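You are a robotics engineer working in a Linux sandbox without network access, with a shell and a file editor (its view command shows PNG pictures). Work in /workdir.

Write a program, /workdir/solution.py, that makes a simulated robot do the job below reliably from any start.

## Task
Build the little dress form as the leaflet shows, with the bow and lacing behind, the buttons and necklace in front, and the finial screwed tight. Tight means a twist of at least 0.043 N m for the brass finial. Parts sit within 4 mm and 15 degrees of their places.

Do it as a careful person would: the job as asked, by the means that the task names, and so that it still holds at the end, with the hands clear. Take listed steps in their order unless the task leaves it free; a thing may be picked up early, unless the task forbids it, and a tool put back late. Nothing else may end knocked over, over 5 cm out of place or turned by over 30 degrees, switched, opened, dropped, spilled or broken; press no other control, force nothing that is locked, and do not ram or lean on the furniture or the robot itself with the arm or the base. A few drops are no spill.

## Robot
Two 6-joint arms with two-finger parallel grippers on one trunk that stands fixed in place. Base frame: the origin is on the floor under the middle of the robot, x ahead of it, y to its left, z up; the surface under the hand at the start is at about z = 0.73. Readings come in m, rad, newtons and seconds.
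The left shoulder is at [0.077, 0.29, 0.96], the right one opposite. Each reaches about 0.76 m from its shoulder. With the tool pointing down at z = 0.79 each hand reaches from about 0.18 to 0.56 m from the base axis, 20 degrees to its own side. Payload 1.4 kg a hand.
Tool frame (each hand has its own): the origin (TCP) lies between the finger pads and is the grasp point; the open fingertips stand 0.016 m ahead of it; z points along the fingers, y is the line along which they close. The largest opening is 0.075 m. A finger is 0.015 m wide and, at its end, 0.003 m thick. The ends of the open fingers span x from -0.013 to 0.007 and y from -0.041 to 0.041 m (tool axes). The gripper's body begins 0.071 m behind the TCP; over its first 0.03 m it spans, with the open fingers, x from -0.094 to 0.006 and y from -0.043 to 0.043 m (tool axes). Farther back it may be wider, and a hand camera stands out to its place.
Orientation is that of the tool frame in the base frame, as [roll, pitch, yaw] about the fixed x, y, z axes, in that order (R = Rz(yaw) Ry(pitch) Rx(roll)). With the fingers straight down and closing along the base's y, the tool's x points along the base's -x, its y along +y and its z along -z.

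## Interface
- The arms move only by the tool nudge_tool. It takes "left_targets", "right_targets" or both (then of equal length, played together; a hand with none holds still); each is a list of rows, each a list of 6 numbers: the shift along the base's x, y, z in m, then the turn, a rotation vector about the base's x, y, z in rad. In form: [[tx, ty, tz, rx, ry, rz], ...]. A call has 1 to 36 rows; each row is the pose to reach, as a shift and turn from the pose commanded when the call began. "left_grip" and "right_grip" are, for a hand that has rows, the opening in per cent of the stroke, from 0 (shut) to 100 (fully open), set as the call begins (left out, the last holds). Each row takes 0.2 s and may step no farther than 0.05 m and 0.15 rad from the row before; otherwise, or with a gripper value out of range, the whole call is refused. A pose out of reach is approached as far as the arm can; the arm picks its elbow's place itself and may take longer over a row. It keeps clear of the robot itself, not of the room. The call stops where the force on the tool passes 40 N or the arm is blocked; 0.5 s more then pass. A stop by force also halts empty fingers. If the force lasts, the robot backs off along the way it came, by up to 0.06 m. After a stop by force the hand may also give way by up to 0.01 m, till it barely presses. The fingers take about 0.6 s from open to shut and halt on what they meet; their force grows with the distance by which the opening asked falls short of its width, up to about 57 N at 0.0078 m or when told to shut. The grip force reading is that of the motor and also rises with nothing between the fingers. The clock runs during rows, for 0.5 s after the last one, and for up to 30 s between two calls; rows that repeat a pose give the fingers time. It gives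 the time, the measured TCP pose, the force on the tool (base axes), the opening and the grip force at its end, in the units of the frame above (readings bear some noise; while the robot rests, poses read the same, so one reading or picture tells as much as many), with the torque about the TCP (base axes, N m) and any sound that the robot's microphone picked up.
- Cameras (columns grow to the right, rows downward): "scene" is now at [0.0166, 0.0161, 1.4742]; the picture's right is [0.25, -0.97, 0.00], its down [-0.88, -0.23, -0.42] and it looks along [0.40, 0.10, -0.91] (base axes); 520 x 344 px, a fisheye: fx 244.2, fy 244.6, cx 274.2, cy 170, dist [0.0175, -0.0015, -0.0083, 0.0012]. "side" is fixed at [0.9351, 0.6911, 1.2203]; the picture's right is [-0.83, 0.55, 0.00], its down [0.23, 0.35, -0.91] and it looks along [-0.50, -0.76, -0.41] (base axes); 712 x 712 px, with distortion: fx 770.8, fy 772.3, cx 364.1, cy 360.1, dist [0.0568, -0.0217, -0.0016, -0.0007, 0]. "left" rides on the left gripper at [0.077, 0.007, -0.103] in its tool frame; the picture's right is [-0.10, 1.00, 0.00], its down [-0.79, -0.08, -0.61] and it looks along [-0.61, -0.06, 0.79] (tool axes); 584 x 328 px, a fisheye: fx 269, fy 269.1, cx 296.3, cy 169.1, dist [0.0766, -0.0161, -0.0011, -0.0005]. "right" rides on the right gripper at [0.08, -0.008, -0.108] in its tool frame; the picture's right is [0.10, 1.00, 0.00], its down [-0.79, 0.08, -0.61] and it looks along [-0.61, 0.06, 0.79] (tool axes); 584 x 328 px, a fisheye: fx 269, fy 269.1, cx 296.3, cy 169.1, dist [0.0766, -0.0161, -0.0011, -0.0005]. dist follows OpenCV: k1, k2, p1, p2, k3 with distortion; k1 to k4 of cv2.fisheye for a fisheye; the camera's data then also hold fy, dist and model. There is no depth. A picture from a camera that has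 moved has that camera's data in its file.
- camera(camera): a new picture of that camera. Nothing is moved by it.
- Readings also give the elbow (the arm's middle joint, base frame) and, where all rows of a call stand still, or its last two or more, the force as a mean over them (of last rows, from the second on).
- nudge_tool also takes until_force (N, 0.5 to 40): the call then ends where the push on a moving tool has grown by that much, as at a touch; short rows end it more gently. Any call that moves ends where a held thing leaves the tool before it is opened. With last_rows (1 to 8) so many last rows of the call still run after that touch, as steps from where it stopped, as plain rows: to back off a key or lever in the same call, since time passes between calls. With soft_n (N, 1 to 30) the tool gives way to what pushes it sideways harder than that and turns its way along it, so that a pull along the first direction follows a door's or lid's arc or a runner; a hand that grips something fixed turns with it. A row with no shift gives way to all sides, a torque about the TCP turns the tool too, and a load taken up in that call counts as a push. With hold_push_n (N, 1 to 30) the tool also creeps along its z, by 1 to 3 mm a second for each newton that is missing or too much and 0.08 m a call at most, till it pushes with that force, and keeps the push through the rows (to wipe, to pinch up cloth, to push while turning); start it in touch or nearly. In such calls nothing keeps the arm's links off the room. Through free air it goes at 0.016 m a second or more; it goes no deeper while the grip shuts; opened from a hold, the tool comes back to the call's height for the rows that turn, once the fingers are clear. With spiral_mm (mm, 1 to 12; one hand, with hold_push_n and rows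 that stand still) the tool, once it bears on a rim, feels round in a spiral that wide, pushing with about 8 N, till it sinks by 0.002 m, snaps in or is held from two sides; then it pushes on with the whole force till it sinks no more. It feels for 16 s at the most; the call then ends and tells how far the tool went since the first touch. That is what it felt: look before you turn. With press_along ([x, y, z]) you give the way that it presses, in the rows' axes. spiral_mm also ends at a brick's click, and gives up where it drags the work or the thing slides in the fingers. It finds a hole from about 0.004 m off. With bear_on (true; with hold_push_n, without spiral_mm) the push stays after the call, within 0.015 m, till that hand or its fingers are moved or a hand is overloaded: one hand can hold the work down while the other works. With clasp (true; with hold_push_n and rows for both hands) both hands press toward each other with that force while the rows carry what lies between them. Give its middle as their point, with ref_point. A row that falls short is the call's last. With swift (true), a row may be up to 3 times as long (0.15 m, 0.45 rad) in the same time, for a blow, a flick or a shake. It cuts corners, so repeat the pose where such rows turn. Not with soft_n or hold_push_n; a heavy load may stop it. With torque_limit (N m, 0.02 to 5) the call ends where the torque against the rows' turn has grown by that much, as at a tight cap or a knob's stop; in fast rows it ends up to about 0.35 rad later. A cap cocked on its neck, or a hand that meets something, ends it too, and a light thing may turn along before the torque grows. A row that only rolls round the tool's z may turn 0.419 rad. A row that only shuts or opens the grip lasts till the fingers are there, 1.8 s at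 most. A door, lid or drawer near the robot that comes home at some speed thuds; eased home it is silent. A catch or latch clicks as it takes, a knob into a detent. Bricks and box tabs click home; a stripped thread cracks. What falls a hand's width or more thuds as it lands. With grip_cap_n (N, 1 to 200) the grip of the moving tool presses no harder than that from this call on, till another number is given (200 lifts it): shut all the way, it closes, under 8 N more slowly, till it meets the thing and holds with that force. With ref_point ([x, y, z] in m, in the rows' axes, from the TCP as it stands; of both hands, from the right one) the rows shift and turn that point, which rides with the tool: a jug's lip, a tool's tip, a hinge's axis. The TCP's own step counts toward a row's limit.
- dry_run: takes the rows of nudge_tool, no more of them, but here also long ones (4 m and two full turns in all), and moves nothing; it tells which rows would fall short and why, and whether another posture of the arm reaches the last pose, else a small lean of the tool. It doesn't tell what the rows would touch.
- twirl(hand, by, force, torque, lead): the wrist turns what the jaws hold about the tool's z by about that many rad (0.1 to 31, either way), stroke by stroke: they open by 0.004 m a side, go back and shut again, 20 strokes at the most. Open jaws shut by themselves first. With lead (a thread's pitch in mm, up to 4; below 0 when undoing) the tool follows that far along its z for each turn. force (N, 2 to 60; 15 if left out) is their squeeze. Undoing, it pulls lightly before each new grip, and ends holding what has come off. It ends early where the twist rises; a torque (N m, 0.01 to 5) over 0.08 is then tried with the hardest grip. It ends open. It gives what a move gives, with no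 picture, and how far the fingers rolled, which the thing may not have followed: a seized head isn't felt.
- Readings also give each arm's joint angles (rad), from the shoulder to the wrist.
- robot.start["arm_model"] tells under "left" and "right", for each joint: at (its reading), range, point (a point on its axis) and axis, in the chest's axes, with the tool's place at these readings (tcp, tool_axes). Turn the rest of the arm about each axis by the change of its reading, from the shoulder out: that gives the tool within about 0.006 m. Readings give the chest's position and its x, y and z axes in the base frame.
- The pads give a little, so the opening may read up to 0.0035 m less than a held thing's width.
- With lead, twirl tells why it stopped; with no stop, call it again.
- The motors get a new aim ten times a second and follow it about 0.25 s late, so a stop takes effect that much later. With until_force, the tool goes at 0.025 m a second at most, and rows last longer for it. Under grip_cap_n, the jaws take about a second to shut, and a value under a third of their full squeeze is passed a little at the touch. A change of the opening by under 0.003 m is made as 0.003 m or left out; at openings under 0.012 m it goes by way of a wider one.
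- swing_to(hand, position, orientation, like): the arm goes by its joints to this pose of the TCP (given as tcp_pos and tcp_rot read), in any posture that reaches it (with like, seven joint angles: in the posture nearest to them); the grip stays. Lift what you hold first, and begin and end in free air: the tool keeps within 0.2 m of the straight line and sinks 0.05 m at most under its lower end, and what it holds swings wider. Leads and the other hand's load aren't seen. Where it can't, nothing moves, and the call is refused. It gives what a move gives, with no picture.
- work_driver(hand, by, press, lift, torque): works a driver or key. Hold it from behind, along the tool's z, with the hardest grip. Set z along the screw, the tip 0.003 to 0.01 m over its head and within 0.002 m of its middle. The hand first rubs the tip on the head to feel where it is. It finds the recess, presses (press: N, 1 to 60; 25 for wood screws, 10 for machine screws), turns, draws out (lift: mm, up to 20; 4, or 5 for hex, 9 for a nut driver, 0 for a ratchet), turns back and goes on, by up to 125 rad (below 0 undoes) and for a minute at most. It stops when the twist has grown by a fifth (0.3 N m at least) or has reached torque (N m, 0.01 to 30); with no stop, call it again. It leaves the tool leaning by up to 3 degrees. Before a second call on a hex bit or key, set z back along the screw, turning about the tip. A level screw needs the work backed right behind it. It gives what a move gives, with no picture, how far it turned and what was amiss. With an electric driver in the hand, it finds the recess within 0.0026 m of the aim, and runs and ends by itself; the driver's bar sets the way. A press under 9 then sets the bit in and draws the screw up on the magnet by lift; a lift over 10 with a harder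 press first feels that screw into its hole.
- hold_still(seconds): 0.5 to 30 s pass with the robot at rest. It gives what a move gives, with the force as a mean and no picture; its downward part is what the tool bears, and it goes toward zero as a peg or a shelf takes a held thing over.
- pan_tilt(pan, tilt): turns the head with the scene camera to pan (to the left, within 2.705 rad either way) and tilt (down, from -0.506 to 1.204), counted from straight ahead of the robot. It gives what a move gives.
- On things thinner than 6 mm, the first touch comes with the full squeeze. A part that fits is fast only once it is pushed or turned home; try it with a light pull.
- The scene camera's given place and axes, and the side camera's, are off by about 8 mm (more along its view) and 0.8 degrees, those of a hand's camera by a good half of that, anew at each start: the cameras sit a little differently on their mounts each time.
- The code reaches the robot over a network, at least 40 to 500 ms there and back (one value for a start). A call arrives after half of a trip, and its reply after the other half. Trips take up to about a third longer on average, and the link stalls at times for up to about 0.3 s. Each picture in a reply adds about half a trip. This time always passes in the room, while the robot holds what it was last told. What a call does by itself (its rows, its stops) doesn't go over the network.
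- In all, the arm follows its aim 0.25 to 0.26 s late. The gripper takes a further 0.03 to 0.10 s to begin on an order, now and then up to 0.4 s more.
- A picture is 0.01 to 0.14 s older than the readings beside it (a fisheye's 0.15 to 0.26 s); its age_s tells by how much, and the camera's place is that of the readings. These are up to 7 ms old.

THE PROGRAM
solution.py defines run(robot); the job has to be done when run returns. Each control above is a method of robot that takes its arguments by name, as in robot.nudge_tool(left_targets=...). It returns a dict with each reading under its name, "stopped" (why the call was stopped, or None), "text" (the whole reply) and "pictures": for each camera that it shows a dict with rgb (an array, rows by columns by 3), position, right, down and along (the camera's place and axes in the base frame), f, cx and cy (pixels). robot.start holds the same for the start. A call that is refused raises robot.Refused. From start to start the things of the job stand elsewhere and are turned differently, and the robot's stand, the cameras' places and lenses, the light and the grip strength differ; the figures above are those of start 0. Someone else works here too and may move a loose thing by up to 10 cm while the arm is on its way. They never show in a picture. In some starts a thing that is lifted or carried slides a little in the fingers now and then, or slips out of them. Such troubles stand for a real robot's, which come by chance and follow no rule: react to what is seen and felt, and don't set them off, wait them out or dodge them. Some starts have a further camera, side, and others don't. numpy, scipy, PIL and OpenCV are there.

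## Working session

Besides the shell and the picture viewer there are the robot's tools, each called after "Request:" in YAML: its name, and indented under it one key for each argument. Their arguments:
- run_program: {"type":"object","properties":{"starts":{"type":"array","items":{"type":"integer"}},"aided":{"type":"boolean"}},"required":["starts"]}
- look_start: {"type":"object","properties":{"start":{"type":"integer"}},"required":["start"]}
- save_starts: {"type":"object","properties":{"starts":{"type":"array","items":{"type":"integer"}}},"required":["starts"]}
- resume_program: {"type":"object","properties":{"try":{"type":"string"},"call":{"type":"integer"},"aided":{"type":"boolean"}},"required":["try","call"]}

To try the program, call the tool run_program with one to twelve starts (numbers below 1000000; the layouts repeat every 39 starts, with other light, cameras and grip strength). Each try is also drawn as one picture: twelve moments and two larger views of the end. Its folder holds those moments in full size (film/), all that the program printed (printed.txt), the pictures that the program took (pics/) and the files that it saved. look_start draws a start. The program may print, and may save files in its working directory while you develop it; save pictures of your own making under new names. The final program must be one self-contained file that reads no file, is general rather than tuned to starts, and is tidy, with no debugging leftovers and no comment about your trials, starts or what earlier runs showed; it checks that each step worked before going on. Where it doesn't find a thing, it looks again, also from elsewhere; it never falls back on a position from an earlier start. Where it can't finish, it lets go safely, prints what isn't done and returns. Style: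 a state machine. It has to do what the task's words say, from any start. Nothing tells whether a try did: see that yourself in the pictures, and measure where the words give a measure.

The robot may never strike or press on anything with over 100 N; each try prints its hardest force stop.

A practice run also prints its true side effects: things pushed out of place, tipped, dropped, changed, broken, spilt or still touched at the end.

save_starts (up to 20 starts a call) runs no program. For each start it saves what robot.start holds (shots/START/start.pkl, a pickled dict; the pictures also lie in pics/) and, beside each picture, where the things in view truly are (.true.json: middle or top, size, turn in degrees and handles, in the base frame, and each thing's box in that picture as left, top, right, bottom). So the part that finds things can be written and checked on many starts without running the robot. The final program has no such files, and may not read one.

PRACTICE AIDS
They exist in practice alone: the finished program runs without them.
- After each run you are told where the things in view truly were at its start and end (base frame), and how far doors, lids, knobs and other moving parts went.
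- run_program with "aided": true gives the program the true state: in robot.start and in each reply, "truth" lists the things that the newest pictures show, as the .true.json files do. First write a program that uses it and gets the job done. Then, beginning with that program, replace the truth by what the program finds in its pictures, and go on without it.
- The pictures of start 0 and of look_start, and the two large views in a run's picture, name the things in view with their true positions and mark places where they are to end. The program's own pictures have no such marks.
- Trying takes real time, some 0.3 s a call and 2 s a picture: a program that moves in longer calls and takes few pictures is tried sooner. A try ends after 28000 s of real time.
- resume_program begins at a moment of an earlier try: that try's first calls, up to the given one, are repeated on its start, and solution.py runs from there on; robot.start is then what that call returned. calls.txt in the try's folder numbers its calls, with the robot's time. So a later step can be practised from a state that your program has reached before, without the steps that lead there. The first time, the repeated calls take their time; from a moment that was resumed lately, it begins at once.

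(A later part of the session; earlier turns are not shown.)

```bash
cd /workdir; cat src/40_belief.py; cat src/90_builder.py
```

```text
# ---------------------------------------------------------------------------------------
# The belief: a Kalman filter over the arms' errors and a tree of poses.
# ---------------------------------------------------------------------------------------

Posture = namedtuple("Posture", "q sense width")

# An arm's errors: for each joint an offset, a sag for each N m, its play and what is left
# over and changes with each move; then a shift of the whole arm.
ARM_MEAN = DEG * np.r_[np.zeros(6), 0, 0.03, 0.09, 0.2, 0.1, 0, np.full(6, 0.06), np.zeros(9)]
ARM_SIGMA = np.r_[DEG * np.array([0.7, 0.7, 0.7, 2.7, 2.7, 2.7, 0, 0.02, 0.04, 0.12, 0.15, 0]),
                  np.full(6, 0.07 * DEG), DEG * np.array([0.12, 0.13, 0.12, 0.16, 0.18, 0.2]),
                  np.full(3, 0.012)]
SLACK, SLACK_SPAN = slice(18, 24), 0.05


def sigmas(across, up, lean, yaw):
    """The uncertainty of a pose, from mm and degrees."""
    return np.array([across * MM, across * MM, up * MM, lean * DEG, lean * DEG, yaw * DEG])


class Belief:
    """Named values with one joint covariance.  A pose is kept in its parent's frame."""

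    def __init__(self):
        self.value, self.parent, self.slot, self.posture = {}, {}, {}, {}
        self.cov = np.zeros((0, 0))
        for hand, side in SIDE.items():
            self.put(hand, ARM_MEAN, ARM_SIGMA)
            self.put(hand + " camera", camera_mount(side), sigmas(3.7, 4.7, 0.45, 0.4), hand)

    def copy(self):
        twin = object.__new__(Belief)
        twin.__dict__ = {key: item.copy() for key, item in self.__dict__.items()}
        return twin

    def restore(self, earlier):
        self.__dict__ = earlier.copy().__dict__

    def put(self, name, value, sigma, parent=None):
        """Sets a value anew, forgetting all that was known of it."""
        if name not in self.slot:
            self.slot[name] = slice(len(self.cov), len(self.cov) + len(sigma))
            self.cov = np.pad(self.cov, (0, len(sigma)))
        own = self.slot[name]
        self.value[name], self.parent[name] = value, parent
        self.cov[own] = self.cov[:, own] = 0
        self.cov[own, own] = np.diag(np.square(sigma))

    def forget(self, name):
        self.value.pop(name, None)
        self.parent.pop(name, None)

    def parts(self):
        return [name for name in ORDER if name in self.value]

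    def root(self, name):
        """The lowest part of those that a part is built on."""
        return self.root(self.parent[name]) if self.parent[name] in ORDER else name

    def held(self, hand):
        return next((name for name in self.parts() if self.parent[name] == hand), None)

    def correct(self, step):
        for name, value in self.value.items():
            own = step[self.slot[name]]
            self.value[name] = value + own if name in SIDE else nudged(value, own)

    def move_arm(self, hand, posture):
        """Takes over new readings; the joints' slack changes the more, the farther they went."""
        went = abs(posture.q - self.posture[hand].q) if hand in self.posture else np.ones(6)
        kept = 0.95 * np.exp(-went / SLACK_SPAN)
        slack = np.arange(len(self.cov))[self.slot[hand]][SLACK]
        self.cov[slack] *= kept[:, None]
        self.cov[:, slack] *= kept
        self.cov[slack, slack] += (1 - kept**2) * ARM_SIGMA[SLACK] ** 2
        self.value[hand] = self.value[hand].copy()
        self.value[hand][SLACK] *= kept
        self.posture[hand] = posture

    def shake_arm(self, hand, factor):
        """Allows for the joints lying so many times farther off their readings than usual."""
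        slack = np.arange(len(self.cov))[self.slot[hand]][SLACK]
        self.cov[slack, slack] += (factor * ARM_SIGMA[SLACK]) ** 2

    @staticmethod
    def joint_terms(hand, q, sense, went=0.0):
        """What each of an arm's four kinds of joint error is multiplied by."""
        torques = gravity_torques(forward(SIDE[hand], q))
        return np.stack(np.broadcast_arrays(1.0, torques, -sense, np.exp(-went / SLACK_SPAN)), -2)

    def joint_error(self, hand, q, sense, went=0.0):
        return (self.joint_terms(hand, q, sense, went) * self.value[hand][:24].reshape(4, 6)).sum(-2)

    def joints(self, hand):
        """The arm's true joint angles."""
        q, sense, _ = self.posture[hand]
        return q + self.joint_error(hand, q, sense)

    def arm_shift(self, hand):
        return self.value[hand][24:]

    def solve(self, hand, tool):
        """The true joint angles that bring the tool to a pose."""
        return inverse(SIDE[hand], shift(-self.arm_shift(hand)) @ tool)

    def place(self, name):
        """The pose of a thing, or of a hand's tool, in the base frame."""
        if name is None:
            return np.eye(4)
        if name in SIDE:
            return shift(self.arm_shift(name)) @ forward(SIDE[name], self.joints(name)).tool
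        return self.place(self.parent[name]) @ self.value[name]

    def motion(self, name):
        """How a thing moves (about the base's origin) with each number of the belief."""
        if name is None:
            return np.zeros((6, len(self.cov)))
        result = self.motion(self.parent[name])
        if name in SIDE:
            chain = forward(SIDE[name], self.joints(name))
            joints = np.c_[np.cross(chain.pivots + self.arm_shift(name), chain.axes), chain.axes].T
            terms = self.joint_terms(name, *self.posture[name][:2])
            result[:, self.slot[name]] = np.hstack([joints * term for term in terms] + [np.eye(6, 3)])
        else:
            result[:, self.slot[name]] = self._own_motion(name)
        return result

    def _own_motion(self, name):
        above = self.place(self.parent[name])
        turn, origin = above[:3, :3], carry(above, self.value[name][:3, 3])
        return np.block([[turn, skew(origin) @ turn], [np.zeros((3, 3)), turn]])

    def hand_over(self, name, parent):
        """Lets a thing, where it is now, ride on another one."""
        relative = self.motion(name) - self.motion(parent)
        self.value[name] = invert(self.place(parent)) @ self.place(name)
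        self.parent[name] = parent
        change = np.eye(len(self.cov))
        change[self.slot[name]] = np.linalg.solve(self._own_motion(name), relative)
        self.cov = change @ self.cov @ change.T

    def loosen(self, name, sigma, about=None):
        """Allows for a thing having moved in its parent's frame, turning about a point there."""
        lever = np.zeros(3) if about is None else about - self.value[name][:3, 3]
        effect = np.block([[np.eye(3), skew(lever)], [np.zeros((3, 3)), np.eye(3)]]) * sigma
        self.cov[self.slot[name], self.slot[name]] += effect @ effect.T

    def loosen_turn(self, name, sigma):
        """Allows for a thing having turned about its own axis."""
        effect = np.r_[0, 0, 0, sigma * self.value[name][:3, 2]]
        self.cov[self.slot[name], self.slot[name]] += np.outer(effect, effect)

    def fade(self, name, home, kept):
        """Lets a thing go back toward a pose, keeping these shares of its offset and of its doubt."""
        own = self.slot[name]
        self.value[name] = nudged(home, kept * gap(home, self.value[name]))
        self.cov[own] *= kept[:, None]
        self.cov[:, own] *= kept

    def pin(self, name, value, sigma):
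        """Takes in that a thing has this pose in its parent's frame, as surely as sigma says."""
        own = self.slot[name]
        gain = self.cov[:, own] @ np.linalg.inv(self.cov[own, own] + np.diag(np.square(sigma)))
        self.correct(gain @ gap(self.value[name], value))
        self.cov = self.cov - gain @ self.cov[own]

    def doubt(self, name):
        return np.sqrt(np.diag(self.cov)[self.slot[name]])


# ---------------------------------------------------------------------------------------
# The state machine.
# ---------------------------------------------------------------------------------------

MOST_STEPS, MOST_SETBACKS, MOST_SURVEYS, MOST_TURNS, MOST_SETTLINGS = 180, 25, 4, 10, 3


class Builder:
    """Each state takes one step, checks it and returns the next state; None ends the job."""

    def __init__(self, robot):
        self.robot, self.rig = robot, Rig(robot)
        self.belief = self.rig.belief
        self.move = self.sweep = self.setback = None
        self.last_places = []
        self.setbacks = self.surveys = self.retries = self.settlings = 0
        self.tumbled, self.tight, self.turns = False, False, 0.0

    def run(self):
        state = self.find_board
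        for _ in range(MOST_STEPS):
            try:
                state = state()
            except Setback as setback:
                print(f"Setback: {setback}.")
                self.setback, self.setbacks = setback, self.setbacks + 1
                state = self.recover if self.setbacks <= MOST_SETBACKS else None
            if state is None:
                break
        self.finish()

    def find_board(self):
        rig, belief = self.rig, self.belief
        for pan, tilt in ((-0.15, 1.0), (0.25, 1.1), (-0.4, 0.85)):
            self.robot.pan_tilt(pan=pan, tilt=tilt)
            if find_board(belief, rig.picture("scene")) or "board" in belief.value:
                for hand in SIDE:
                    rig.park(hand)
                    rig.grip(hand, STROKE)
                if find_board(belief, rig.picture("scene")):
                    return self.survey
        print("The board can't be found.")
        return None

    def survey(self):
        """Looks over the whole board, which also shows the arms' errors."""
        if self.surveys == MOST_SURVEYS:
            print("Not found: " + ", ".join(name for name in ORDER if name not in self.belief.value) + ".")
            return None
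        self.surveys += 1
        views = survey(self.rig, work_top(self.belief, 0.03), 10)
        if calibrate(self.belief, views) < SUPPORT_NEEDED and not self.belief.parts():
            return self.find_board
        return self.take_in(views)

    def search(self):
        """Looks for a missing part round the place where it was last."""
        points = work_top(self.belief, 0.02)
        points = points[length((points - self.last_places.pop())[:, :2]) < 0.13]
        return self.take_in(survey(self.rig, points, 4))

    def take_in(self, views):
        belief = self.belief
        forget_unseen(belief, views)
        had_foot = "foot" in belief.value
        Search(belief, views).find(self.tumbled, 0.5 - 0.05 * max(self.surveys - 1, 0))
        self.tumbled = True
        for view in views:
            track(belief, view)
        if "foot" in belief.value and not had_foot:
            foot = belief.value["foot"]
            belief.value["foot"] = foot @ spin(wrap(yaw_of(foot), np.pi / 2) - yaw_of(foot))
        return self.decide

    def decide(self):
        belief = self.belief
        whole = len(belief.parts()) == len(ORDER)
        if len(free_hands(belief)) < len(SIDE):
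            self.retries += 1
            return self.fit if whole and self.move.spot is None and self.retries < 3 else self.put_aside
        if not whole:
            return self.search if self.last_places else self.survey
        self.surveys, self.last_places = 0, []
        if is_built(belief, "finial"):
            return self.inspect if self.tight else self.take_finial
        self.move = next_move(belief, self.rig.random)
        if self.move is None:
            raise Lost(ORDER[len(built(belief))], "is out of reach as it seems to lie")
        return self.fetch

    def fetch(self):
        self.retries = 0
        pick(self.rig, self.move)
        return self.fit if self.move.spot is None else self.stage

    def stage(self):
        put_down(self.rig, self.move)
        return self.decide

    def put_aside(self):
        """Frees the hand of a part that can't go on the way it is held."""
        spot = spot_aside(self.belief, self.move.hand, self.move.hold, self.last_places, self.rig.random)
        if spot is None:
            raise Setback(f"there is no place for the {self.move.hold.name}")
        self.move = self.move._replace(spot=spot)
        return self.stage()

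    def fit(self):
        hand, name = self.move.hand, self.move.hold.name
        if name == "neck":
            show_socket(self.rig, hand)
        if not turn_for_seat(self.belief, hand, name):
            return self.put_aside
        if name == "finial":
            self.sweep, self.turns = start_thread(self.rig, hand), 0.0
            return self.screw
        fit(self.rig, hand)
        return self.decide

    def take_finial(self):
        self.sweep = Sweep(self.rig)
        self.sweep.come(0.0)
        self.sweep.take(0.0)
        return self.screw

    def screw(self):
        self.turns += self.sweep.span / (2 * np.pi)
        left = min(THREAD_LENGTH - PITCH * self.turns, thread_left(self.belief) - 0.25 * MM)
        self.tight = stroke(self.sweep, careful=left < 0.45 * MM)
        if self.tight or self.turns > MOST_TURNS:
            self.sweep.leave()
            return self.inspect
        self.sweep.take(0.0)
        return self.screw

    def inspect(self):
        """Looks with both hands whether the form stands straight and untwisted."""
        rig, belief = self.rig, self.belief
        self.sweep = Sweep(rig)
        self.sweep.hover(0.0)
        if read_twist(rig, OTHER[self.sweep.hand], 5 * DEG) is None:
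            raise Setback("the hoops can't be made out")
        look_at(rig, "finial", [self.sweep.hand])
        return self.straighten if faults_of(belief, 3 * MM) and self.settlings < MOST_SETTLINGS else None

    def straighten(self):
        settle(self.sweep, yaw_of(invert(self.belief.place("foot")) @ self.belief.place("neck")))
        self.settlings += 1
        return self.inspect

    def recover(self):
        """Forgets what is no longer known after a setback, and gets the hands clear."""
        rig, belief = self.rig, self.belief
        lost = {self.setback.name} if isinstance(self.setback, Lost) else set()
        lost |= {belief.held(hand) for hand in SIDE if belief.held(hand) and not rig.holds(hand)}
        for name in lost:
            self.last_places.append(belief.place(name)[:3, 3])
            belief.forget(name)
        for hand in SIDE:
            back_off(rig, hand, LIFT if lost else TRAVEL_GAP)
        for hand in free_hands(belief):
            rig.park(hand, make_way=False)
        return self.examine if lost else self.decide

    def examine(self):
        """Looks whether a part that was lost at the form is on it."""
        belief, count = self.belief, len(built(self.belief))
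        name = ORDER[min(count, len(ORDER) - 1)]
        if count and name not in belief.value:
            near = length((self.last_places[-1] - belief.place("foot")[:3, 3])[:2]) < 0.03
            if near and find_on_form(self.rig, name):
                check_home(belief, name)
        return self.decide

    def finish(self):
        """Puts down what is still held, takes the hands clear and says what isn't done."""
        belief = self.belief
        steps = [self.put_aside] * (len(free_hands(belief)) < len(SIDE))
        steps += [lambda hand=hand: self.rig.park(hand) for hand in SIDE if "board" in belief.value]
        for step in steps:
            try:
                step()
            except Setback as setback:
                print(f"Setback: {setback}.")
        undone = [f"the {name} isn't fitted" for name in ORDER[1:] if not is_built(belief, name)]
        undone = undone or faults_of(belief, 4 * MM) + ["the finial isn't tight"] * (not self.tight)
        print("Not done: " + "; ".join(undone) + "." if undone else "The dress form is built.")


def run(robot):
    Builder(robot).run()
```

```bash
cd /workdir; cat src/85_handling.py
```

```text
# ---------------------------------------------------------------------------------------
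# Picking a part up, putting it down, and fitting it on the form.
# ---------------------------------------------------------------------------------------

# Turns of a part that make it look much the same from afar.
LOOK_ALIKES = {name: [spin(np.pi)] for name in FACED} | {
    "column": [spin(-30 * DEG), spin(30 * DEG)], "finial": [shift(HEIGHT["finial"] * UP) @ spin(np.pi, (1, 0, 0))]}
SEATED = sigmas(0.4, 0.15, 0.4, 30)
THREAD_LENGTH = 6 * MM


class Lost(Setback):
    """A part has to be looked for again."""

    def __init__(self, name, why="isn't where it was expected"):
        super().__init__(f"the {name} {why}")
        self.name = name


def is_seen(name, views):
    return any(name in view.seen and view.seen[name].support > 0.6 for view in views)


def least_support(name, views):
    """How well the least sure of the views that should show a part bears its pose out."""
    return min((view.seen[name].support for view in views if name in view.seen and view.seen[name].points > 14),
               default=1.0)


def allow_slide(belief, name, factor):
    belief.loosen(name, factor * np.array([MM, 0, MM, 0.3 * DEG, 2.5 * DEG, 0.3 * DEG]), GRIP_POINT)


def home_of(belief, name):
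    """The pose of a built part on the one below it, if it sits right."""
    return raised(spin(yaw_of(belief.value[name])), HEIGHT[below(name)])


def loosen_form(belief, factor):
    """Allows for the built parts having shifted within their play, which the finial hasn't."""
    for name in built(belief)[:len(ORDER) - 1]:
        belief.loosen(name, factor * (sigmas(0.2, 0, 0, 0.3) if name == "foot" else sigmas(0.1, 0, 0.15, 0.7)))


def release_form(belief):
    """A form that is let go stands straight again under its own weight."""
    for name in built(belief)[1:]:
        belief.fade(name, home_of(belief, name), np.array([0.85, 0.85, 1.0, 0.4, 0.4, 1.0]))
    loosen_form(belief, 1.0)


def fit_again(belief, name, views):
    """Fits a part anew with more doubt if a view doesn't bear it out; keeps what fits better."""
    for factor in (4, 10):
        before = least_support(name, views)
        if before > 0.6:
            return
        trial, names = belief.copy(), [name]
        if belief.parent[name] in SIDE:
            allow_slide(trial, name, factor)
        elif belief.parent[name] in ORDER:
            loosen_form(trial, factor)
            names = built(belief)
        else:
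            trial.loosen(name, factor * sigmas(1, 0, 0, 0 if name == "neck" else 1.5))
        again = [copy.copy(view) for view in views]
        for view in again:
            view.seen = view.seen | fit_edges(trial, view, names)
        if least_support(name, again) > max(before + 0.15, 0.7):
            belief.restore(trial)
            views[:] = again


def confirm(belief, name, views):
    """Makes sure that at least one of some views shows a part, and that all agree with the loads."""
    for each in dict.fromkeys([name, *filter(None, (belief.held(view.hand) for view in views))]):
        fit_again(belief, each, views)
    if not is_seen(name, views):
        raise Lost(name)
    return views


def look_at(rig, name, eyes):
    return confirm(rig.belief, name, [rig.look(hand) for hand in eyes])


def reconsider(belief, name, view):
    """Takes another pose for a loose part if a close view bears it out clearly better."""
    def refitted(turn):
        trial = belief.copy()
        trial.put(name, belief.value[name] @ turn, sigmas(2.5, 1.5, 6, 0 if name == "neck" else 8), "board")
        seen = fit_edges(trial, view, [name])
        return seen[name].closeness if name in seen else 0.0, trial

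    if name not in view.seen:
        return False
    now, (closeness, trial) = view.seen[name], refitted(np.eye(4))
    best = trial if now.support < 0.75 and closeness > max(now.closeness + 0.1, 0.45) else None
    least = max(now.closeness, closeness, 0.35) + 0.14
    for turn in LOOK_ALIKES.get(name, []) if name != "finial" or is_lying(belief.value[name]) else []:
        closeness, trial = refitted(turn)
        if closeness > least:
            best, least = trial, closeness
    if best:
        belief.restore(best)
    return best is not None


def raised(frame, height):
    return shift(height * UP) @ frame


def miss_of(belief, hand, tool):
    """By how much the grip point is off where it would be at a tool pose."""
    return carry(belief.place(hand), GRIP_POINT) - carry(tool, GRIP_POINT)


def make_way(rig, hand, tool):
    """Parks the other arm unless it is well clear of this one working at a tool pose."""
    belief = rig.belief
    own = placed_balls(belief, hand, belief.solve(hand, raised(tool, LIFT / 2)))
    if not (ball_gap(own[:, :3], placed_balls(belief, OTHER[hand])) - own[:, 3]).min() > 0.07:
        rig.park(OTHER[hand])


def close_on(rig, hand, hold):
    """Shuts the fingers on a part; on a round body gently at first, lest it shoot out of them."""
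    least = 0.5 * hold.width if is_by_peg(hold) else 0.8 * hold.width
    for opening in [0.0] if is_by_peg(hold) else [least, 0.0]:
        rig.grip(hand, opening)
        if not least + 1 * MM < rig.width(hand) < 1.25 * hold.width + 1 * MM:
            let_go(rig, hand, hold)
            raise Setback(f"the fingers missed the {hold.name}")


def let_go(rig, hand, hold):
    rig.grip(hand, hold.opening)
    if rig.width(hand) < hold.opening - 4 * MM:
        rig.grip(hand, hold.opening)


def back_off(rig, hand, margin):
    """Opens a hand that shouldn't hold anything, and lifts it if something is within the margin."""
    belief = rig.belief
    if not belief.held(hand) and (rig.holds(hand) or rig.width(hand) < 0.02):
        rig.grip(hand, max(rig.width(hand) + 12 * MM, 0.03))
    room, above = Room(belief, hand), raised(belief.place(hand), LIFT)
    now = room.gaps(belief.joints(hand))
    if now < margin and room.fits(above, 0.0)[1] > min(now, TRAVEL_GAP):
        rig.glide(hand, above)


def pick(rig, move):
    """Takes a part and lifts it."""
    belief, name, hand = rig.belief, move.hold.name, move.hand

    def tool():
        return belief.place(name) @ move.turn @ move.grasp

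    make_way(rig, hand, tool())
    rig.travel(hand, belief.solve(hand, raised(tool(), LIFT)), move.hold.opening)
    belief.loosen(name, sigmas(1.5, 0, 0, 3))
    for height in (0.014, 0.0):
        view = rig.look(hand)
        if reconsider(belief, name, view):
            raise Setback(f"the {name} lies otherwise than was thought")
        confirm(belief, name, [view])
        if not work_room(belief, hand, move.hold).fits(tool(), 0.02)[1] > WORK_GAP - 2 * MM:
            raise Setback(f"the {name} needs another grasp")
        rig.glide(hand, raised(tool(), height))
    for _ in range(3):
        look_at(rig, name, [hand])
        if length(miss_of(belief, hand, tool())) < 1.2 * MM:
            break
        rig.glide(hand, tool())
    close_on(rig, hand, move.hold)
    clear = shift(way_out(belief, name)) @ belief.place(hand)
    askew = wrap(yaw_of(move.turn), np.pi / 2) / 2 if is_by_peg(move.hold) else 0.0
    belief.put(name, invert(move.grasp) @ spin(-askew), np.zeros(6), hand)
    belief.loosen(name, np.array([1.2 * MM, 0.3 * MM, 1.2 * MM, 0.7 * DEG, 2 * DEG, 0.7 * DEG]), GRIP_POINT)
    belief.loosen_turn(name, abs(askew))
    rig.glide(hand, raised(clear, 5 * MM), raised(clear, LIFT), speed=0.012)
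    check_load(rig, hand, [hand])


def check_load(rig, hand, eyes):
    """Finds out how the held part sits in the fingers, where it may have slid."""
    belief, name = rig.belief, rig.belief.held(hand)
    if not rig.holds(hand):
        raise Lost(name)
    allow_slide(belief, name, 1.5)
    views = [rig.look(eye) for eye in eyes]
    fit_again(belief, name, views)
    if not is_seen(name, views):
        raise Setback(f"the {name} has slid in the fingers")


def put_down(rig, move):
    """Sets the held part on the board, at the move's spot."""
    belief, name, hand = rig.belief, move.hold.name, move.hand
    spot = invert(belief.place("board")) @ move.spot

    def tool():
        return belief.place("board") @ spot @ invert(belief.value[name])

    make_way(rig, hand, tool())
    rig.travel(hand, belief.solve(hand, raised(tool(), LIFT)))
    check_load(rig, hand, [hand])
    rig.glide(hand, raised(tool(), 8 * MM), speed=0.012)
    rig.look(hand)
    rig.glide(hand, raised(tool(), 0.3 * MM), speed=0.004)
    let_go(rig, hand, move.hold)
    if is_lying(spot):
        belief.put(name, spot, sigmas(3, 0.5, 2, 8), "board")
    else:
        rest = shift(spot[:3, 3] * (1, 1, 0)) @ spin(yaw_of(spot))
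        belief.put(name, rest, sigmas(1.5 + 10 * lean_of(spot), 0.2, 0.2, 0 if name in ROUND else 3), "board")
    rig.glide(hand, raised(belief.place(hand), LIFT), speed=0.012)
    look_at(rig, name, [hand])


def socket_yaw(belief, view):
    """How the square hole in the neck's underside is turned, and how clearly it shows."""
    along, way = grid(np.linspace(-0.8, 0.8, 5), np.arange(4) * np.pi / 2)
    square = carry(spin(way), np.c_[0 * way + 1, along, 0 * way][:, None])[:, 0]
    x, y = grid(*[np.arange(-10, 10, 0.4) * MM] * 2)
    places = belief.place("neck") @ shift(np.c_[x, y, 0 * x])
    reds = np.log(cv2.GaussianBlur(view.image[..., 0], (0, 0), 0.6) + 5)
    yaws, scores = np.arange(-45, 45, 1.5) * DEG, []
    view.aim(belief)
    for yaw in yaws:
        inner, outer = (sample(reds, view.pixels(carry(places @ spin(yaw), half * MM * square))) for half in (4, 5.9))
        scores.append(((outer - inner).mean(-1) - (outer - inner).std(-1)).max())
    return np.angle(np.sum(np.square(scores) ** 2 * np.exp(4j * yaws))) / 4, np.ptp(scores)


def show_socket(rig, hand):
    """Holds the neck's underside to the other hand's camera to learn how it is turned."""
    belief, eye = rig.belief, OTHER[hand]
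    for _ in range(3):
        x, y, z, swing, tilt = rig.random.uniform(
            (0.25, -0.2, 0.85, -1.7, 1.2), (0.5, 0.2, 1.05, 0.0, 2.0), (1500, 5)).T
        tools = shift(np.c_[x, y, z]) @ tool_turn(SIDE[hand] * swing, tilt)
        rig.park(eye)
        q, gaps = Room(belief, hand).fits(tools, 0.2)
        necks = tools @ belief.value["neck"]
        wanted = unit(arm_base(SIDE[eye]) + [0.3, 0.0, 0.0] - necks[:, :3, 3])
        rig.travel(hand, q[np.argmax(gaps.clip(None, 0.06) * (1 - dot(necks[:, :3, 2], wanted)))])
        neck = belief.place("neck")
        if watch(rig, eye, carry(neck, 6 * MM * np.array([(1, 0, -1), (-1, 0, -1), (0, 1, -1), (0, -1, -1)])),
                 lambda rays: (-rays @ neck[:3, 2]).clip(0) ** 4):
            check_load(rig, hand, [hand])
            yaw, clearness = socket_yaw(belief, rig.picture(eye))
            if clearness > 0.15:
                belief.value["neck"] = belief.value["neck"] @ spin(yaw)
                return
    raise Setback("the neck's socket can't be made out")


def turn_for_seat(belief, hand, name):
    """Of the held part's like turns, takes the one that is easiest at its seat."""
    turns = turns_by(np.pi / 2) if name == "neck" else STANDING[name].turns
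    tools = seat_of(belief, name) @ turns @ invert(belief.value[name])
    ease = ease_of(work_room(belief, hand, STANDING[name]), tools)
    if name == "finial":
        ease = np.min([np.roll(ease, steps) for steps in range(SWEEP_STEPS[name])], 0)
    belief.value[name] = belief.value[name] @ invert(turns[ease.argmax()])
    return ease.max() > 0


def watch_seat(rig, hand, name):
    """The hands whose cameras see a seat, once the other one has been brought to look at it."""
    belief, seat = rig.belief, seat_of(rig.belief, name)
    tool = seat @ invert(belief.value[name])
    points = carry(seat, np.array([(0, 0, -0.012), (0, 0, 0.0), (0, 0, 0.012 if name in ROUND else 0.035)]))

    def liking(rays):
        past_finger = (1 + rays @ unit(np.cross(tool[:3, 1], UP))) ** 2 if name in ROUND else 1.0
        return past_finger * (0.25 + (rays @ tool[:3, 1]) ** 2) / (1 + ((rays[:, 2] - 0.25) / 0.35) ** 2)

    clear_of = belief.solve(hand, raised(tool, 14 * MM))
    return [hand, OTHER[hand]] if watch(rig, OTHER[hand], points, liking, [clear_of]) else [hand]


def line_up(rig, hand):
    """Brings the held part just over the peg or stud that it goes on; gives the cameras in use."""
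    belief, name = rig.belief, rig.belief.held(hand)
    hover = 3.5 * MM + (8 * MM if name == "finial" else PEG_RISE)

    def tool(height):
        return raised(seat_of(belief, name), height) @ invert(belief.value[name])

    make_way(rig, hand, tool(0.0))
    rig.travel(hand, belief.solve(hand, tool(LIFT)))
    eyes = watch_seat(rig, hand, name)
    check_load(rig, hand, eyes)
    for attempt in range(6):
        rig.glide(hand, tool(hover), speed=0.008 if attempt == 0 else 0.003)
        if not rig.holds(hand):
            raise Lost(name)
        allow_slide(belief, name, 0.4)
        views = look_at(rig, below(name), eyes)
        miss = gap(raised(seat_of(belief, name), hover), belief.place(name))
        sure = is_seen(name, views) and (attempt > 2 or least_support(name, views) > 0.6)
        if sure and length(miss[:2]) < (0.7 + 0.15 * attempt) * MM and length(miss[3:]) < 2 * DEG:
            return eyes
    raise Setback(f"the {name} can't be lined up")


def lower(rig, hand, height):
    """Lowers the held part to a height over its seat, and checks that nothing is in its way."""
    belief, name = rig.belief, rig.belief.held(hand)
    tool = raised(seat_of(belief, name), height) @ invert(belief.value[name])
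    rig.glide(hand, tool, speed=0.003)
    if 2 * MM < miss_of(belief, hand, tool)[2] < 4 * MM:
        rig.glide(hand, tool, speed=0.003)
    if miss_of(belief, hand, tool)[2] > 2.5 * MM or not rig.holds(hand):
        raise Setback(f"the {name} doesn't go on")


def fit(rig, hand):
    """Puts the held part on its peg and checks that it has gone home."""
    belief, name = rig.belief, rig.belief.held(hand)
    eyes = line_up(rig, hand)
    lower(rig, hand, 6 * MM)
    lower(rig, hand, 0.7 * MM)
    let_go(rig, hand, STANDING[name])
    release_form(belief)
    turn = spin(yaw_of(invert(belief.place(below(name))) @ belief.place(name)))
    belief.put(name, raised(turn, HEIGHT[below(name)]), sigmas(0.6, 1.5, 1.5, 0 if name == "neck" else 2),
               below(name))
    rig.glide(hand, raised(belief.place(hand), LIFT), speed=0.008)
    look_at(rig, name, eyes)
    check_home(belief, name)


def check_home(belief, name):
    """A part that doesn't sit right down on the one below it counts as loose."""
    home = home_of(belief, name)
    off = gap(home, belief.value[name])
    if off[2] > 2 * MM + THREAD_LENGTH * (name == "finial") or length(off[3:5]) > 5 * DEG:
        belief.hand_over(name, "board")
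        raise Setback(f"the {name} hasn't gone home")
    if name == "finial":
        put_on_stud(belief, off[2])
    else:
        belief.pin(name, home, SEATED)


def put_on_stud(belief, thread_left):
    belief.put("finial", shift((HEIGHT["neck"] + thread_left) * UP), sigmas(0, 0.5, 0, 0), "neck")


def find_on_form(rig, name):
    """Looks from several sides for a missing part at or over its seat; tells if it is there."""
    belief, eyes = rig.belief, free_hands(rig.belief)
    points = carry(seat_of(belief, name), np.outer([-0.02, HEIGHT[name] + 0.02], UP))
    for attempt in range(3):
        hand, side = eyes[attempt % len(eyes)], spin(2.1 * attempt)[0, :3]
        watch(rig, hand, points, lambda rays: (1.2 + rays @ side) ** 2 / (1 + ((rays[:, 2] - 0.35) / 0.3) ** 2))
        view, trials = rig.look(hand), []
        for rise in np.linspace(0, PEG_RISE, 3):
            trial = belief.copy()
            loosen_form(trial, 3)
            trial.put(name, shift((HEIGHT[below(name)] + rise) * UP),
                      sigmas(1 + 200 * rise, 2, 2 + 400 * rise, 0 if name in ROUND else 6), below(name))
            seen = fit_edges(trial, view, built(trial)).get(name)
            if seen and seen.points > 20 and seen.support > 0.7 and seen.closeness > 0.45:
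                trials.append((seen.closeness, trial))
        if trials:
            belief.restore(max(trials, key=lambda each: each[0])[1])
            return True
    return False
```

```bash
cd /workdir; cat src/50_vision.py; cat src/75_views.py
```

```text
# ---------------------------------------------------------------------------------------
# Pictures, and how their edges correct the belief.
# ---------------------------------------------------------------------------------------

class Lens:
    """A fisheye lens."""

    def __init__(self, picture):
        self.focal = np.array([picture["f"], picture["fy"]])
        self.centre = np.array([picture["cx"], picture["cy"]])
        self.size = np.array(picture["rgb"].shape[1::-1])
        self.bend = np.r_[picture["dist"][::-1], 1.0]

    def pixels(self, points):
        aside = np.hypot(points[..., 0], points[..., 1]) + 1e-9
        angle = np.minimum(np.arctan2(aside, points[..., 2]), 1.4)
        scale = angle * np.polyval(self.bend, angle**2) / aside
        return points[..., :2] * scale[..., None] * self.focal + self.centre

    def rays(self, pixels):
        flat = (pixels - self.centre) / self.focal
        angle = bent = length(flat) + 1e-9
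        for _ in range(8):
            angle = bent / np.polyval(self.bend, np.minimum(angle, 1.4) ** 2)
        return np.concatenate([flat * (np.sin(angle) / bent)[..., None], np.cos(angle)[..., None]], -1)

    def shows(self, pixels, border=4):
        inside = ((pixels > border) & (pixels < self.size - 1 - border)).all(-1)
        return inside & (length(pixels - self.centre) < 1.08 * self.focal[0] - border)


def sample(image, pixels, method=cv2.INTER_LINEAR):
    """An image's values at pixels of any leading shape."""
    flat = pixels.reshape(-1, 2).astype(np.float32)
    padded = np.resize(flat, (len(flat) // 512 + 1, 512, 2))
    values = cv2.remap(image, padded, None, method, borderMode=cv2.BORDER_REPLICATE)
    return values.reshape((-1,) + image.shape[2:])[:len(flat)].reshape(pixels.shape[:-1] + image.shape[2:])


def hand_outline(width):
    """Corners (tool frame) of the convex pieces of a hand's front end."""
    root = [(6, 0, -70), (6, 26, -70), (6, 26, -52), (-2, 26, -39), (-60, 0, -45)]
    pieces = [MM * np.array([(8, y, z) for y in (-58, 0, 58) for z in (-66, -100)])]
    for side, (pad, back) in FINGER_EDGES.items():
        for piece in (pad + back[:3], pad[2:] + back[2:] + root):
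            pieces.append((MM * np.array(piece) + (0, width / 2, 0)) * (1, side, 1))
    return pieces


class View:
    """One picture, with the arms' readings at that time."""

    def __init__(self, source, picture, postures):
        self.hand = source if source in SIDE else None
        self.camera = source + " camera"
        self.image, self.lens = picture["rgb"].astype(np.float32), Lens(picture)
        self.postures = dict(postures)
        self.frame = self.covered = self.balls = None
        self.masks = []

    def aim(self, belief):
        """Works out where the camera was and what the robot itself, or a mask, hides."""
        self.frame = belief.place(self.camera)
        self.covered = np.zeros(self.image.shape[:2], np.uint8)
        masks = list(self.masks)
        for hand in (each for each in SIDE if each == self.hand or belief.held(each)):
            to_camera = invert(self.frame) @ belief.place(hand)
            aside = invert(to_camera)[1, 3]
            for piece in hand_outline(self.postures[hand].width):
                corners = carry(to_camera, piece)
                if corners[:, 2].min() > 0.02 and np.sign(piece[:, 1].sum()) * aside > -0.03:
                    masks.append(self.lens.pixels(corners))
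        for corners in masks:
            cv2.fillConvexPoly(self.covered, cv2.convexHull(corners.round().astype(np.int32)), 1)
        self.covered = cv2.dilate(self.covered, np.ones((7, 7), np.uint8))
        self.balls = np.vstack([placed_balls(belief, hand) for hand in SIDE if hand != self.hand])

    def pixels(self, points):
        return self.lens.pixels(carry(invert(self.frame), points))

    def shows(self, pixels):
        return self.lens.shows(pixels) & (sample(self.covered, pixels, cv2.INTER_NEAREST) == 0)

    def sees(self, points):
        """Which points are in the picture and not behind the robot."""
        free, eye = self.shows(self.pixels(points)), self.frame[:3, 3]
        free[free] = ~behind_balls(points[free], eye, self.balls) & ~behind_chest(points[free], eye)
        return free


def placed_balls(belief, hand, q=None):
    q = belief.joints(hand) if q is None else q
    centres, radii = arm_balls(SIDE[hand], q, hand_balls(belief.posture[hand].width))
    return np.c_[centres + belief.arm_shift(hand), radii]


def behind_balls(points, eye, balls):
    rays, centres = points - eye, balls[:, :3] - eye
    along = unit(rays) @ centres.T
    aside = dot(centres, centres) - along**2
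    return ((aside < (balls[:, 3] + 2 * MM) ** 2) & (along > 0) & (along < length(rays)[:, None])).any(1)


CHEST_MIDDLE, CHEST_HALF = np.array([0.035, 0.0, 0.825]), np.array([0.125, 0.43, 0.032])


def behind_chest(points, eye):
    ends = (CHEST_MIDDLE + np.outer([-1, 1], CHEST_HALF + 0.01) - eye)[:, None] / (points - eye + 1e-9)
    enter, leave = ends.min(0).max(-1), ends.max(0).min(-1)
    return (enter < leave) & (enter < 1) & (leave > 0)


class Trace:
    """A thing's visible contour in a view, and the edges found across it."""

    def __init__(self, view, belief, name, frame=None):
        self.name, self.own = name, name == view.hand
        self.frame = belief.place(name) if frame is None else frame
        shape = finger_shape(view.postures[name].width) if self.own else SHAPES[name]
        eye = view.frame[:3, 3]
        own_eye = carry(invert(self.frame), eye)
        contour = shape.contour(own_eye)
        points = carry(self.frame, contour.points)
        scale = view.lens.focal[0] / length(points - eye)
        shown = np.diff(np.floor(np.cumsum(contour.spacing * scale / 2.5)), prepend=-1) > 0
        self.whole = shown.sum()
        if not self.own:
            shown[shown] = view.sees(points[shown])
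        if shape.rows is not None and shown.any():
            shown[shown] = ~shape.hides(contour.points[shown], own_eye)
        self.index = np.flatnonzero(shown)
        self.points, self.kind, self.scale = points[shown], contour.kind[shown], scale[shown]
        self.normals = contour.normals[shown] @ self.frame[:3, :3].T
        self.pixels, self.sightline = view.pixels(self.points), self.frame[:3, 3] - eye
        along = view.pixels(self.points + 1e-4 * np.cross(self.normals, unit(eye - self.points)))
        outward = (view.pixels(self.points + 1e-4 * self.normals) - self.pixels) / 1e-4
        self.across = unit(along - self.pixels)[:, ::-1] * (1, -1)
        gain = dot(self.across, outward)
        self.across *= np.sign(gain)[:, None]
        push = self.normals * abs(gain)[:, None]
        self.slopes = np.c_[push, np.cross(self.points - self.frame[:3, 3], push), self.kind == OUTLINE]
        self.offsets = self.strength = self.motion = None

    def __len__(self):
        return len(self.points)

    def keep(self, chosen):
        for field in ("index", "points", "kind", "scale", "normals", "pixels", "across", "slopes"):
            setattr(self, field, getattr(self, field)[chosen])

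    def drop_hidden(self, view, frames):
        for name, frame in frames.items():
            if name != self.name and len(self):
                back = invert(frame)
                self.keep(~SHAPES[name].hides(carry(back, self.points), carry(back, view.frame[:3, 3])))

    def link(self, belief, camera_motion):
        """Notes how the thing moves before the camera with each number of the belief."""
        self.motion = belief.motion(self.name) - camera_motion
        self.motion[:3] -= skew(self.frame[:3, 3]) @ self.motion[3:]

    def spread(self, cov):
        """By how many pixels the contour may be off."""
        slopes = self.slopes[:, :6]
        return np.sqrt(dot(slopes @ (self.motion @ cov @ self.motion.T), slopes).mean())

    def measure(self, view, reach):
        """Finds the four strongest edges across each point, within reach pixels."""
        half = np.maximum(WIRE_RADIUS * self.scale, 1.0)
        extra = 3 + (min(half.max(), 8) if WIRE in self.kind else 0)
        steps = np.arange(-round(2 * (reach + extra)), round(2 * (reach + extra)) + 1) / 2
        line = self.pixels[:, None] + steps[:, None] * self.across[:, None]
        aside = self.across[:, None, ::-1] * (1, -1)
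        colours = sum(sample(view.image, line + k * aside, cv2.INTER_CUBIC) for k in (-1, 0, 1)).clip(0) / 3
        response = rim_response(colours, reach) if RIM in self.kind else edge_response(colours)
        if self.name == "finial":
            outline = self.kind == OUTLINE
            response[outline] = np.maximum(brass_response(colours[outline]), 0.6 * np.tanh(response[outline]))
        if WIRE in self.kind:
            wires = self.kind == WIRE
            response[wires] = wire_response(colours[wires], half[wires])
        peaks = (response > np.roll(response, 1, 1)) & (response >= np.roll(response, -1, 1))
        peaks = np.where(peaks & (abs(steps) <= reach) & (self.own | view.shows(line)), response, 0)
        best, row = np.argsort(-peaks, 1)[:, :4].clip(1, len(steps) - 2), np.arange(len(self))[:, None]
        before, top, after = (response[row, best + k] for k in (-1, 0, 1))
        between = (before - after) / (2 * np.minimum(before - 2 * top + after, -1e-9))
        self.offsets = steps[best] + between.clip(-0.5, 0.5) / 2
        self.strength = peaks[row, best].clip(0, 1) ** 2

    def match(self, step, sigma):
        """Each point's offset to its edge and how well it matches, after a step of the belief."""
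        return match(self.offsets, self.strength, self.slopes[:, :6] @ (self.motion @ step), sigma)

    def evidence(self, step, sigma):
        """Information matrix and vector on the belief, allowing for faults of the shape."""
        offsets, weights = self.match(step, sigma)
        weights = weights * np.where(self.kind == CREASE, 0.4, 1) / (0.7 * sigma) ** 2
        matrix, vector = self.slopes.T @ (self.slopes * weights[:, None]), self.slopes.T @ (weights * offsets)
        blur = 0.1 * MM + 0.12 / self.scale.mean()
        turn = blur / max(length(self.points - self.frame[:3, 3]).mean(), 0.02)
        faults = np.diag(np.r_[[blur] * 3, [turn] * 3, 0.35] ** 2)
        if self.name in ORDER:
            faults[:3, :3] += np.outer(self.sightline, self.sightline) * (blur / RADIUS[self.name]) ** 2
        soften = np.linalg.inv(np.eye(7) + matrix @ faults)
        return self.motion.T @ (soften @ matrix)[:6, :6] @ self.motion, self.motion.T @ (soften @ vector)[:6]

    def support(self, step):
        """The share of the outline that lies on edges of the picture."""
        firm = self.kind != CREASE
        return self.match(step, 0.8)[1][firm].sum() / 0.87 / max(firm.sum(), 1)

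    def closeness(self, step):
        """A stricter measure than support, to tell like shapes and poses apart."""
        misses = self.offsets - (self.slopes[:, :6] @ (self.motion @ step))[:, None]
        return (self.strength * np.exp(-0.5 * (misses / 0.6) ** 2)).max(1).mean()


def smooth(profiles, sigma, order=0):
    return ndimage.gaussian_filter1d(profiles, sigma, axis=1, order=order, mode="nearest")


def edge_response(colours):
    """Contrast along colour profiles with two samples a pixel; 1 is a clear edge."""
    light = (colours / 255) ** 1.9
    return 9 * length(smooth(light, 1.5, 1)) / (smooth(light.mean(-1), 6) + 0.012)


def rim_response(colours, reach):
    """Like edge_response, but only for a step from the teal baize out to the wooden rim."""
    logs, red = np.log(colours + 12), (colours[..., 0] / 255) ** 1.65
    warming = 20 * smooth(logs[..., 0] - logs[..., 1:].mean(-1), 2, 1)
    brightening = 8 * smooth(red, 1.5, 1) / (smooth(red, 6) + 0.01)
    if reach > 5:
        return np.minimum(2 * warming, 2 * smooth(brightening, 1.5))
    return brightening * (smooth(warming, 3) > 0.2)


def hues(colours):
    """How much warmer than green, and how much yellower than blue, colours are."""
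    return -np.diff(np.log(colours + 15), axis=-1)


def brass_response(colours):
    """Like edge_response, but for a step out of brass, which highlights and shadows don't make."""
    return 20 * length((-smooth(hues(colours), 2, 1)).clip(0))


def wire_response(colours, half):
    """How much each place looks like the middle of a brass wire that is 2 * half pixels wide."""
    yellow = (colours[..., 0] - 0.9 * colours[..., 2]) / (smooth(colours.mean(-1), 8) + 15)
    slope = smooth(yellow, 1.5, 1)
    places, half = np.arange(slope.shape[1]), np.round(2 * half[:, None]).astype(int)
    rise, fall = (np.take_along_axis(slope, (places + way * half).clip(0, places[-1]), 1) for way in (-1, 1))
    return 25 * np.sqrt(rise.clip(0) * (-fall).clip(0))


def match(offsets, strength, expected, sigma):
    """Picks, softly, among each point's edges those near where they are expected."""
    liking = strength * np.exp(-0.5 * ((offsets - expected[..., None]) / sigma) ** 2)
    total = liking.sum(-1)
    return (liking * offsets).sum(-1) / (total + 1e-12), total / (total + 0.15)


def best_start(traces, cov, widths):
    """The step of the belief that fits best, out of many fits from random beginnings."""
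    stride = 1 + sum(map(len, traces)) // 350
    slopes = np.vstack([trace.slopes[:, :6] @ trace.motion for trace in traces])[::stride]
    offsets = np.vstack([trace.offsets for trace in traces])[::stride]
    strength = np.vstack([trace.strength for trace in traces])[::stride]
    variances, axes = np.linalg.eigh(cov)
    root = axes * np.sqrt(variances.clip(0))
    basis = root @ np.linalg.svd(slopes @ root, full_matrices=False)[2][:10].T
    effect = slopes @ basis
    tries = np.random.default_rng(0).normal(size=(48, basis.shape[1])) * np.linspace(0, 1.5, 48)[:, None]
    for width in widths:
        found, weights = match(offsets, strength, tries @ effect.T, width)
        weighted = effect.T * weights[:, None] * stride / (2 * width) ** 2
        tries = np.linalg.solve(np.eye(basis.shape[1]) + weighted @ effect, weighted @ found[..., None])[..., 0]
    fit = match(offsets, strength, tries @ effect.T, widths[-1])[1].sum(1) * stride
    return basis @ tries[np.argmax(0.5 * fit - 0.5 * dot(tries, tries))]


Sighting = namedtuple("Sighting", "support closeness points share")
SUPPORT_NEEDED = 0.5


def traces_of(belief, view, names):
    view.aim(belief)
    frames, camera_motion = {name: belief.place(name) for name in belief.parts()}, belief.motion(view.camera)
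    traces = [Trace(view, belief, name) for name in names]
    for trace in traces:
        trace.drop_hidden(view, frames)
        trace.link(belief, camera_motion)
    return [trace for trace in traces if len(trace) >= 8]


def fit_edges(belief, view, names):
    """One Kalman update by the edges of some things.  Those that don't show are left out."""
    before, prior = belief.copy(), belief.cov
    cov, moved, seen = prior, np.zeros(len(prior)), {}

    def solve(traces, step, width):
        matrix, vector = np.zeros_like(prior), np.zeros(len(prior))
        for trace in traces:
            more_matrix, more_vector = trace.evidence(step, width)
            matrix, vector = matrix + more_matrix, vector + more_vector
        weight = np.eye(len(prior)) + prior @ matrix
        return np.linalg.solve(weight, prior @ vector - moved), weight

    for rounds_left in (3, 2, 1, 0):
        traces = traces_of(belief, view, names)
        if not traces:
            break
        spreads = [trace.spread(cov) for trace in traces]
        for trace, spread in zip(traces, spreads):
            trace.measure(view, min(3.5 * spread + 2.5, 70))
        spread, step = max(spreads), np.zeros(len(prior))
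        width = max(spread / 7, 0.7)
        if spread > 1.2:
            step = best_start(traces, cov, np.geomspace(max(0.6 * spread, width), width, 6))
        for factor in (1.5, 1.2, 1.0):
            step, weight = solve(traces, step, factor * width)
        last = rounds_left == 0 or (rounds_left < 3 and spread < 1.5)
        if last:
            seen = {t.name: Sighting(t.support(step), t.closeness(step), len(t), len(t) / t.whole) for t in traces}
            traces = [trace for trace in traces if seen[trace.name].support > SUPPORT_NEEDED]
            if not traces:
                break
            step, weight = solve(traces, step, width)
        belief.correct(step)
        moved, cov = moved + step, np.linalg.solve(weight, prior)
        if last:
            belief.cov = (cov + cov.T) / 2
            return seen
    belief.restore(before)
    return seen


def mean_support(seen):
    points = sum(sighting.points for sighting in seen.values())
    return sum(sighting.support * sighting.points for sighting in seen.values()) / max(points, 1)


def track(belief, view, skip=()):
    """Corrects the belief by a view.  Returns how well each thing was seen where it should be.

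    The hand's own fingers come first, then the board with all that is known to stand on it,
    which tells where the camera is, and then each thing whose place is in doubt.
    """
    for hand, posture in view.postures.items():
        belief.move_arm(hand, posture)
    seen = {}
    if view.hand and view.postures[view.hand].width > 0.025:
        seen |= fit_edges(belief, view, [view.hand])
    families, board_motion = {}, belief.motion("board")
    firm = ["board"]
    for trace in traces_of(belief, view, [name for name in belief.parts() if name not in skip]):
        trace.link(belief, board_motion)
        root = belief.root(trace.name)
        if belief.parent[root] == "board" and trace.spread(belief.cov) < 2:
            firm.append(trace.name)
        else:
            families.setdefault(root, []).append(trace.name)
    shaken = belief.copy()
    found = fit_edges(belief, view, firm)
    if view.hand and found and mean_support(found) < 0.6:
        shaken.shake_arm(view.hand, 5)
        again = fit_edges(shaken, view, firm)
        if mean_support(again) > max(mean_support(found) + 0.15, 0.6):
            belief.restore(shaken)
            found = again
    for names in families.values():
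        found |= fit_edges(belief, view, names)
    view.aim(belief)
    return seen | found


# ---------------------------------------------------------------------------------------
# Where to look from.
# ---------------------------------------------------------------------------------------

def work_top(belief, cell, rim=0.04):
    """Points on the board and round it that the robot's chest doesn't cover."""
    x, y = grid(*[np.arange(-half - rim, half + rim, cell) for half in BOARD_HALF])
    points = carry(belief.place("board"), np.c_[x, y, 0 * x][y < LEAFLET_FOOT[0]])
    return points[box_gap(points[:, :2], CHEST_MIDDLE[:2], CHEST_HALF[:2]) > 0.01]


def sight(belief, blank, tools, points):
    """How sharply the camera at each tool pose sees each point: 1 from 0.25 m, 0 if not at all."""
    frames = tools @ belief.value[blank.camera]
    rays = frames[:, None, :3, 3] - points
    shown = blank.shows(blank.lens.pixels(carry(invert(frames), points)))
    return shown * np.minimum(0.25 / length(rays), 1.3) ** 2, unit(rays)


def free_hands(belief):
    return [hand for hand in SIDE if not belief.held(hand)]


def survey_views(rig, points, count):
    """Hands and joint angles from which the points are seen well, each of them several times."""
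    belief, options = rig.belief, {}
    for hand, blank in rig.blank.items():
        bearing, reach, z, swing, tilt = rig.random.uniform(
            (-1.3, 0.18, 0.88, -1.3, -0.35), (1.3, 0.6, 1.0, 1.3, 0.8), (1500, 5)).T
        tools = (shift(arm_base(SIDE[hand]) * (1, 1, 0)) @ spin(bearing) @ shift(np.c_[reach, 0 * z, z])
                 @ tool_turn(swing, tilt))
        q, gaps = Room(belief, hand, STROKE, other=False).fits(tools, 0.2)
        sharpness, rays = sight(belief, blank, tools[gaps > 0.05], points)
        options[hand] = q[gaps > 0.05], sharpness * np.clip(2.5 * rays[..., 2] - 0.9, 0, 1)
    seen, chosen = np.zeros(len(points)), []
    for hand in (list(SIDE) * count)[:count]:
        q, worth = options[hand]
        gains = (np.exp(-seen / 1.2) - np.exp(-(seen + worth) / 1.2)).sum(1)
        for earlier_hand, earlier in chosen:
            if earlier_hand == hand:
                gains *= np.minimum(length(q - earlier) / 0.9, 1)
        if gains.any():
            chosen.append((hand, q[np.argmax(gains)]))
            seen += worth[np.argmax(gains)]
    return sorted(chosen, key=lambda view: (view[0], view[1][0]))


def survey(rig, points, count):
    """Pictures of the points from several places."""
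    views = []
    for hand, q in survey_views(rig, points, count):
        rig.park(OTHER[hand])
        rig.travel(hand, q, STROKE, margin=0.03)
        views.append(rig.picture(hand))
    return views


def watch(rig, hand, points, liking, keep_off=()):
    """Brings a free hand's camera to where it sees all points, from a side that is liked.

    liking rates the directions from the points to the camera; keep_off are joint angles that
    the other arm is going to take.  Tells whether there is such a place.
    """
    belief, blank, middle = rig.belief, rig.blank[hand], points.mean(0)
    swing, tilt, roll, distance, column, row = rig.random.uniform(
        (-1.7, -0.2, -0.6, 0.14, 0.2, 0.1), (1.7, 1.9, 0.6, 0.32, 0.8, 0.6), (6000, 6)).T
    turns = tool_turn(np.arctan2(*(middle - arm_base(SIDE[hand]))[1::-1]) + swing, tilt) @ spin(roll)
    ahead = distance[:, None] * blank.lens.rays(np.c_[column, row] * blank.lens.size)
    tools = shift(middle - carry(turns @ belief.value[blank.camera], ahead[:, None])[:, 0]) @ turns
    tools[0] = belief.place(hand)
    sharpness, rays = sight(belief, blank, tools, points)
    worth = sharpness.min(1) * liking(rays.mean(1)) * np.r_[1.4, np.ones(len(tools) - 1)]
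    room = Room(belief, hand, STROKE)
    room.balls = np.vstack([room.balls] + [placed_balls(belief, OTHER[hand], q) for q in keep_off])
    screens = np.vstack([room.balls] + [moved_balls(belief.place(name), PART_BALLS[name])
                                        for name in belief.parts() if belief.parent[name] == "board"
                                        and name != "foot"])
    for chosen in np.array_split(np.argsort(-worth), 12):
        for i, q, free in zip(chosen, *room.fits(tools[chosen], 0.15)):
            eye = carry(tools[i], belief.value[blank.camera][:3, 3])
            if worth[i] > 0.05 and free > 0.025 and not behind_balls(points, eye, screens).any():
                if i == 0 or room.path(q) is not None:
                    rig.travel(hand, q, STROKE)
                    return True
    return False
```

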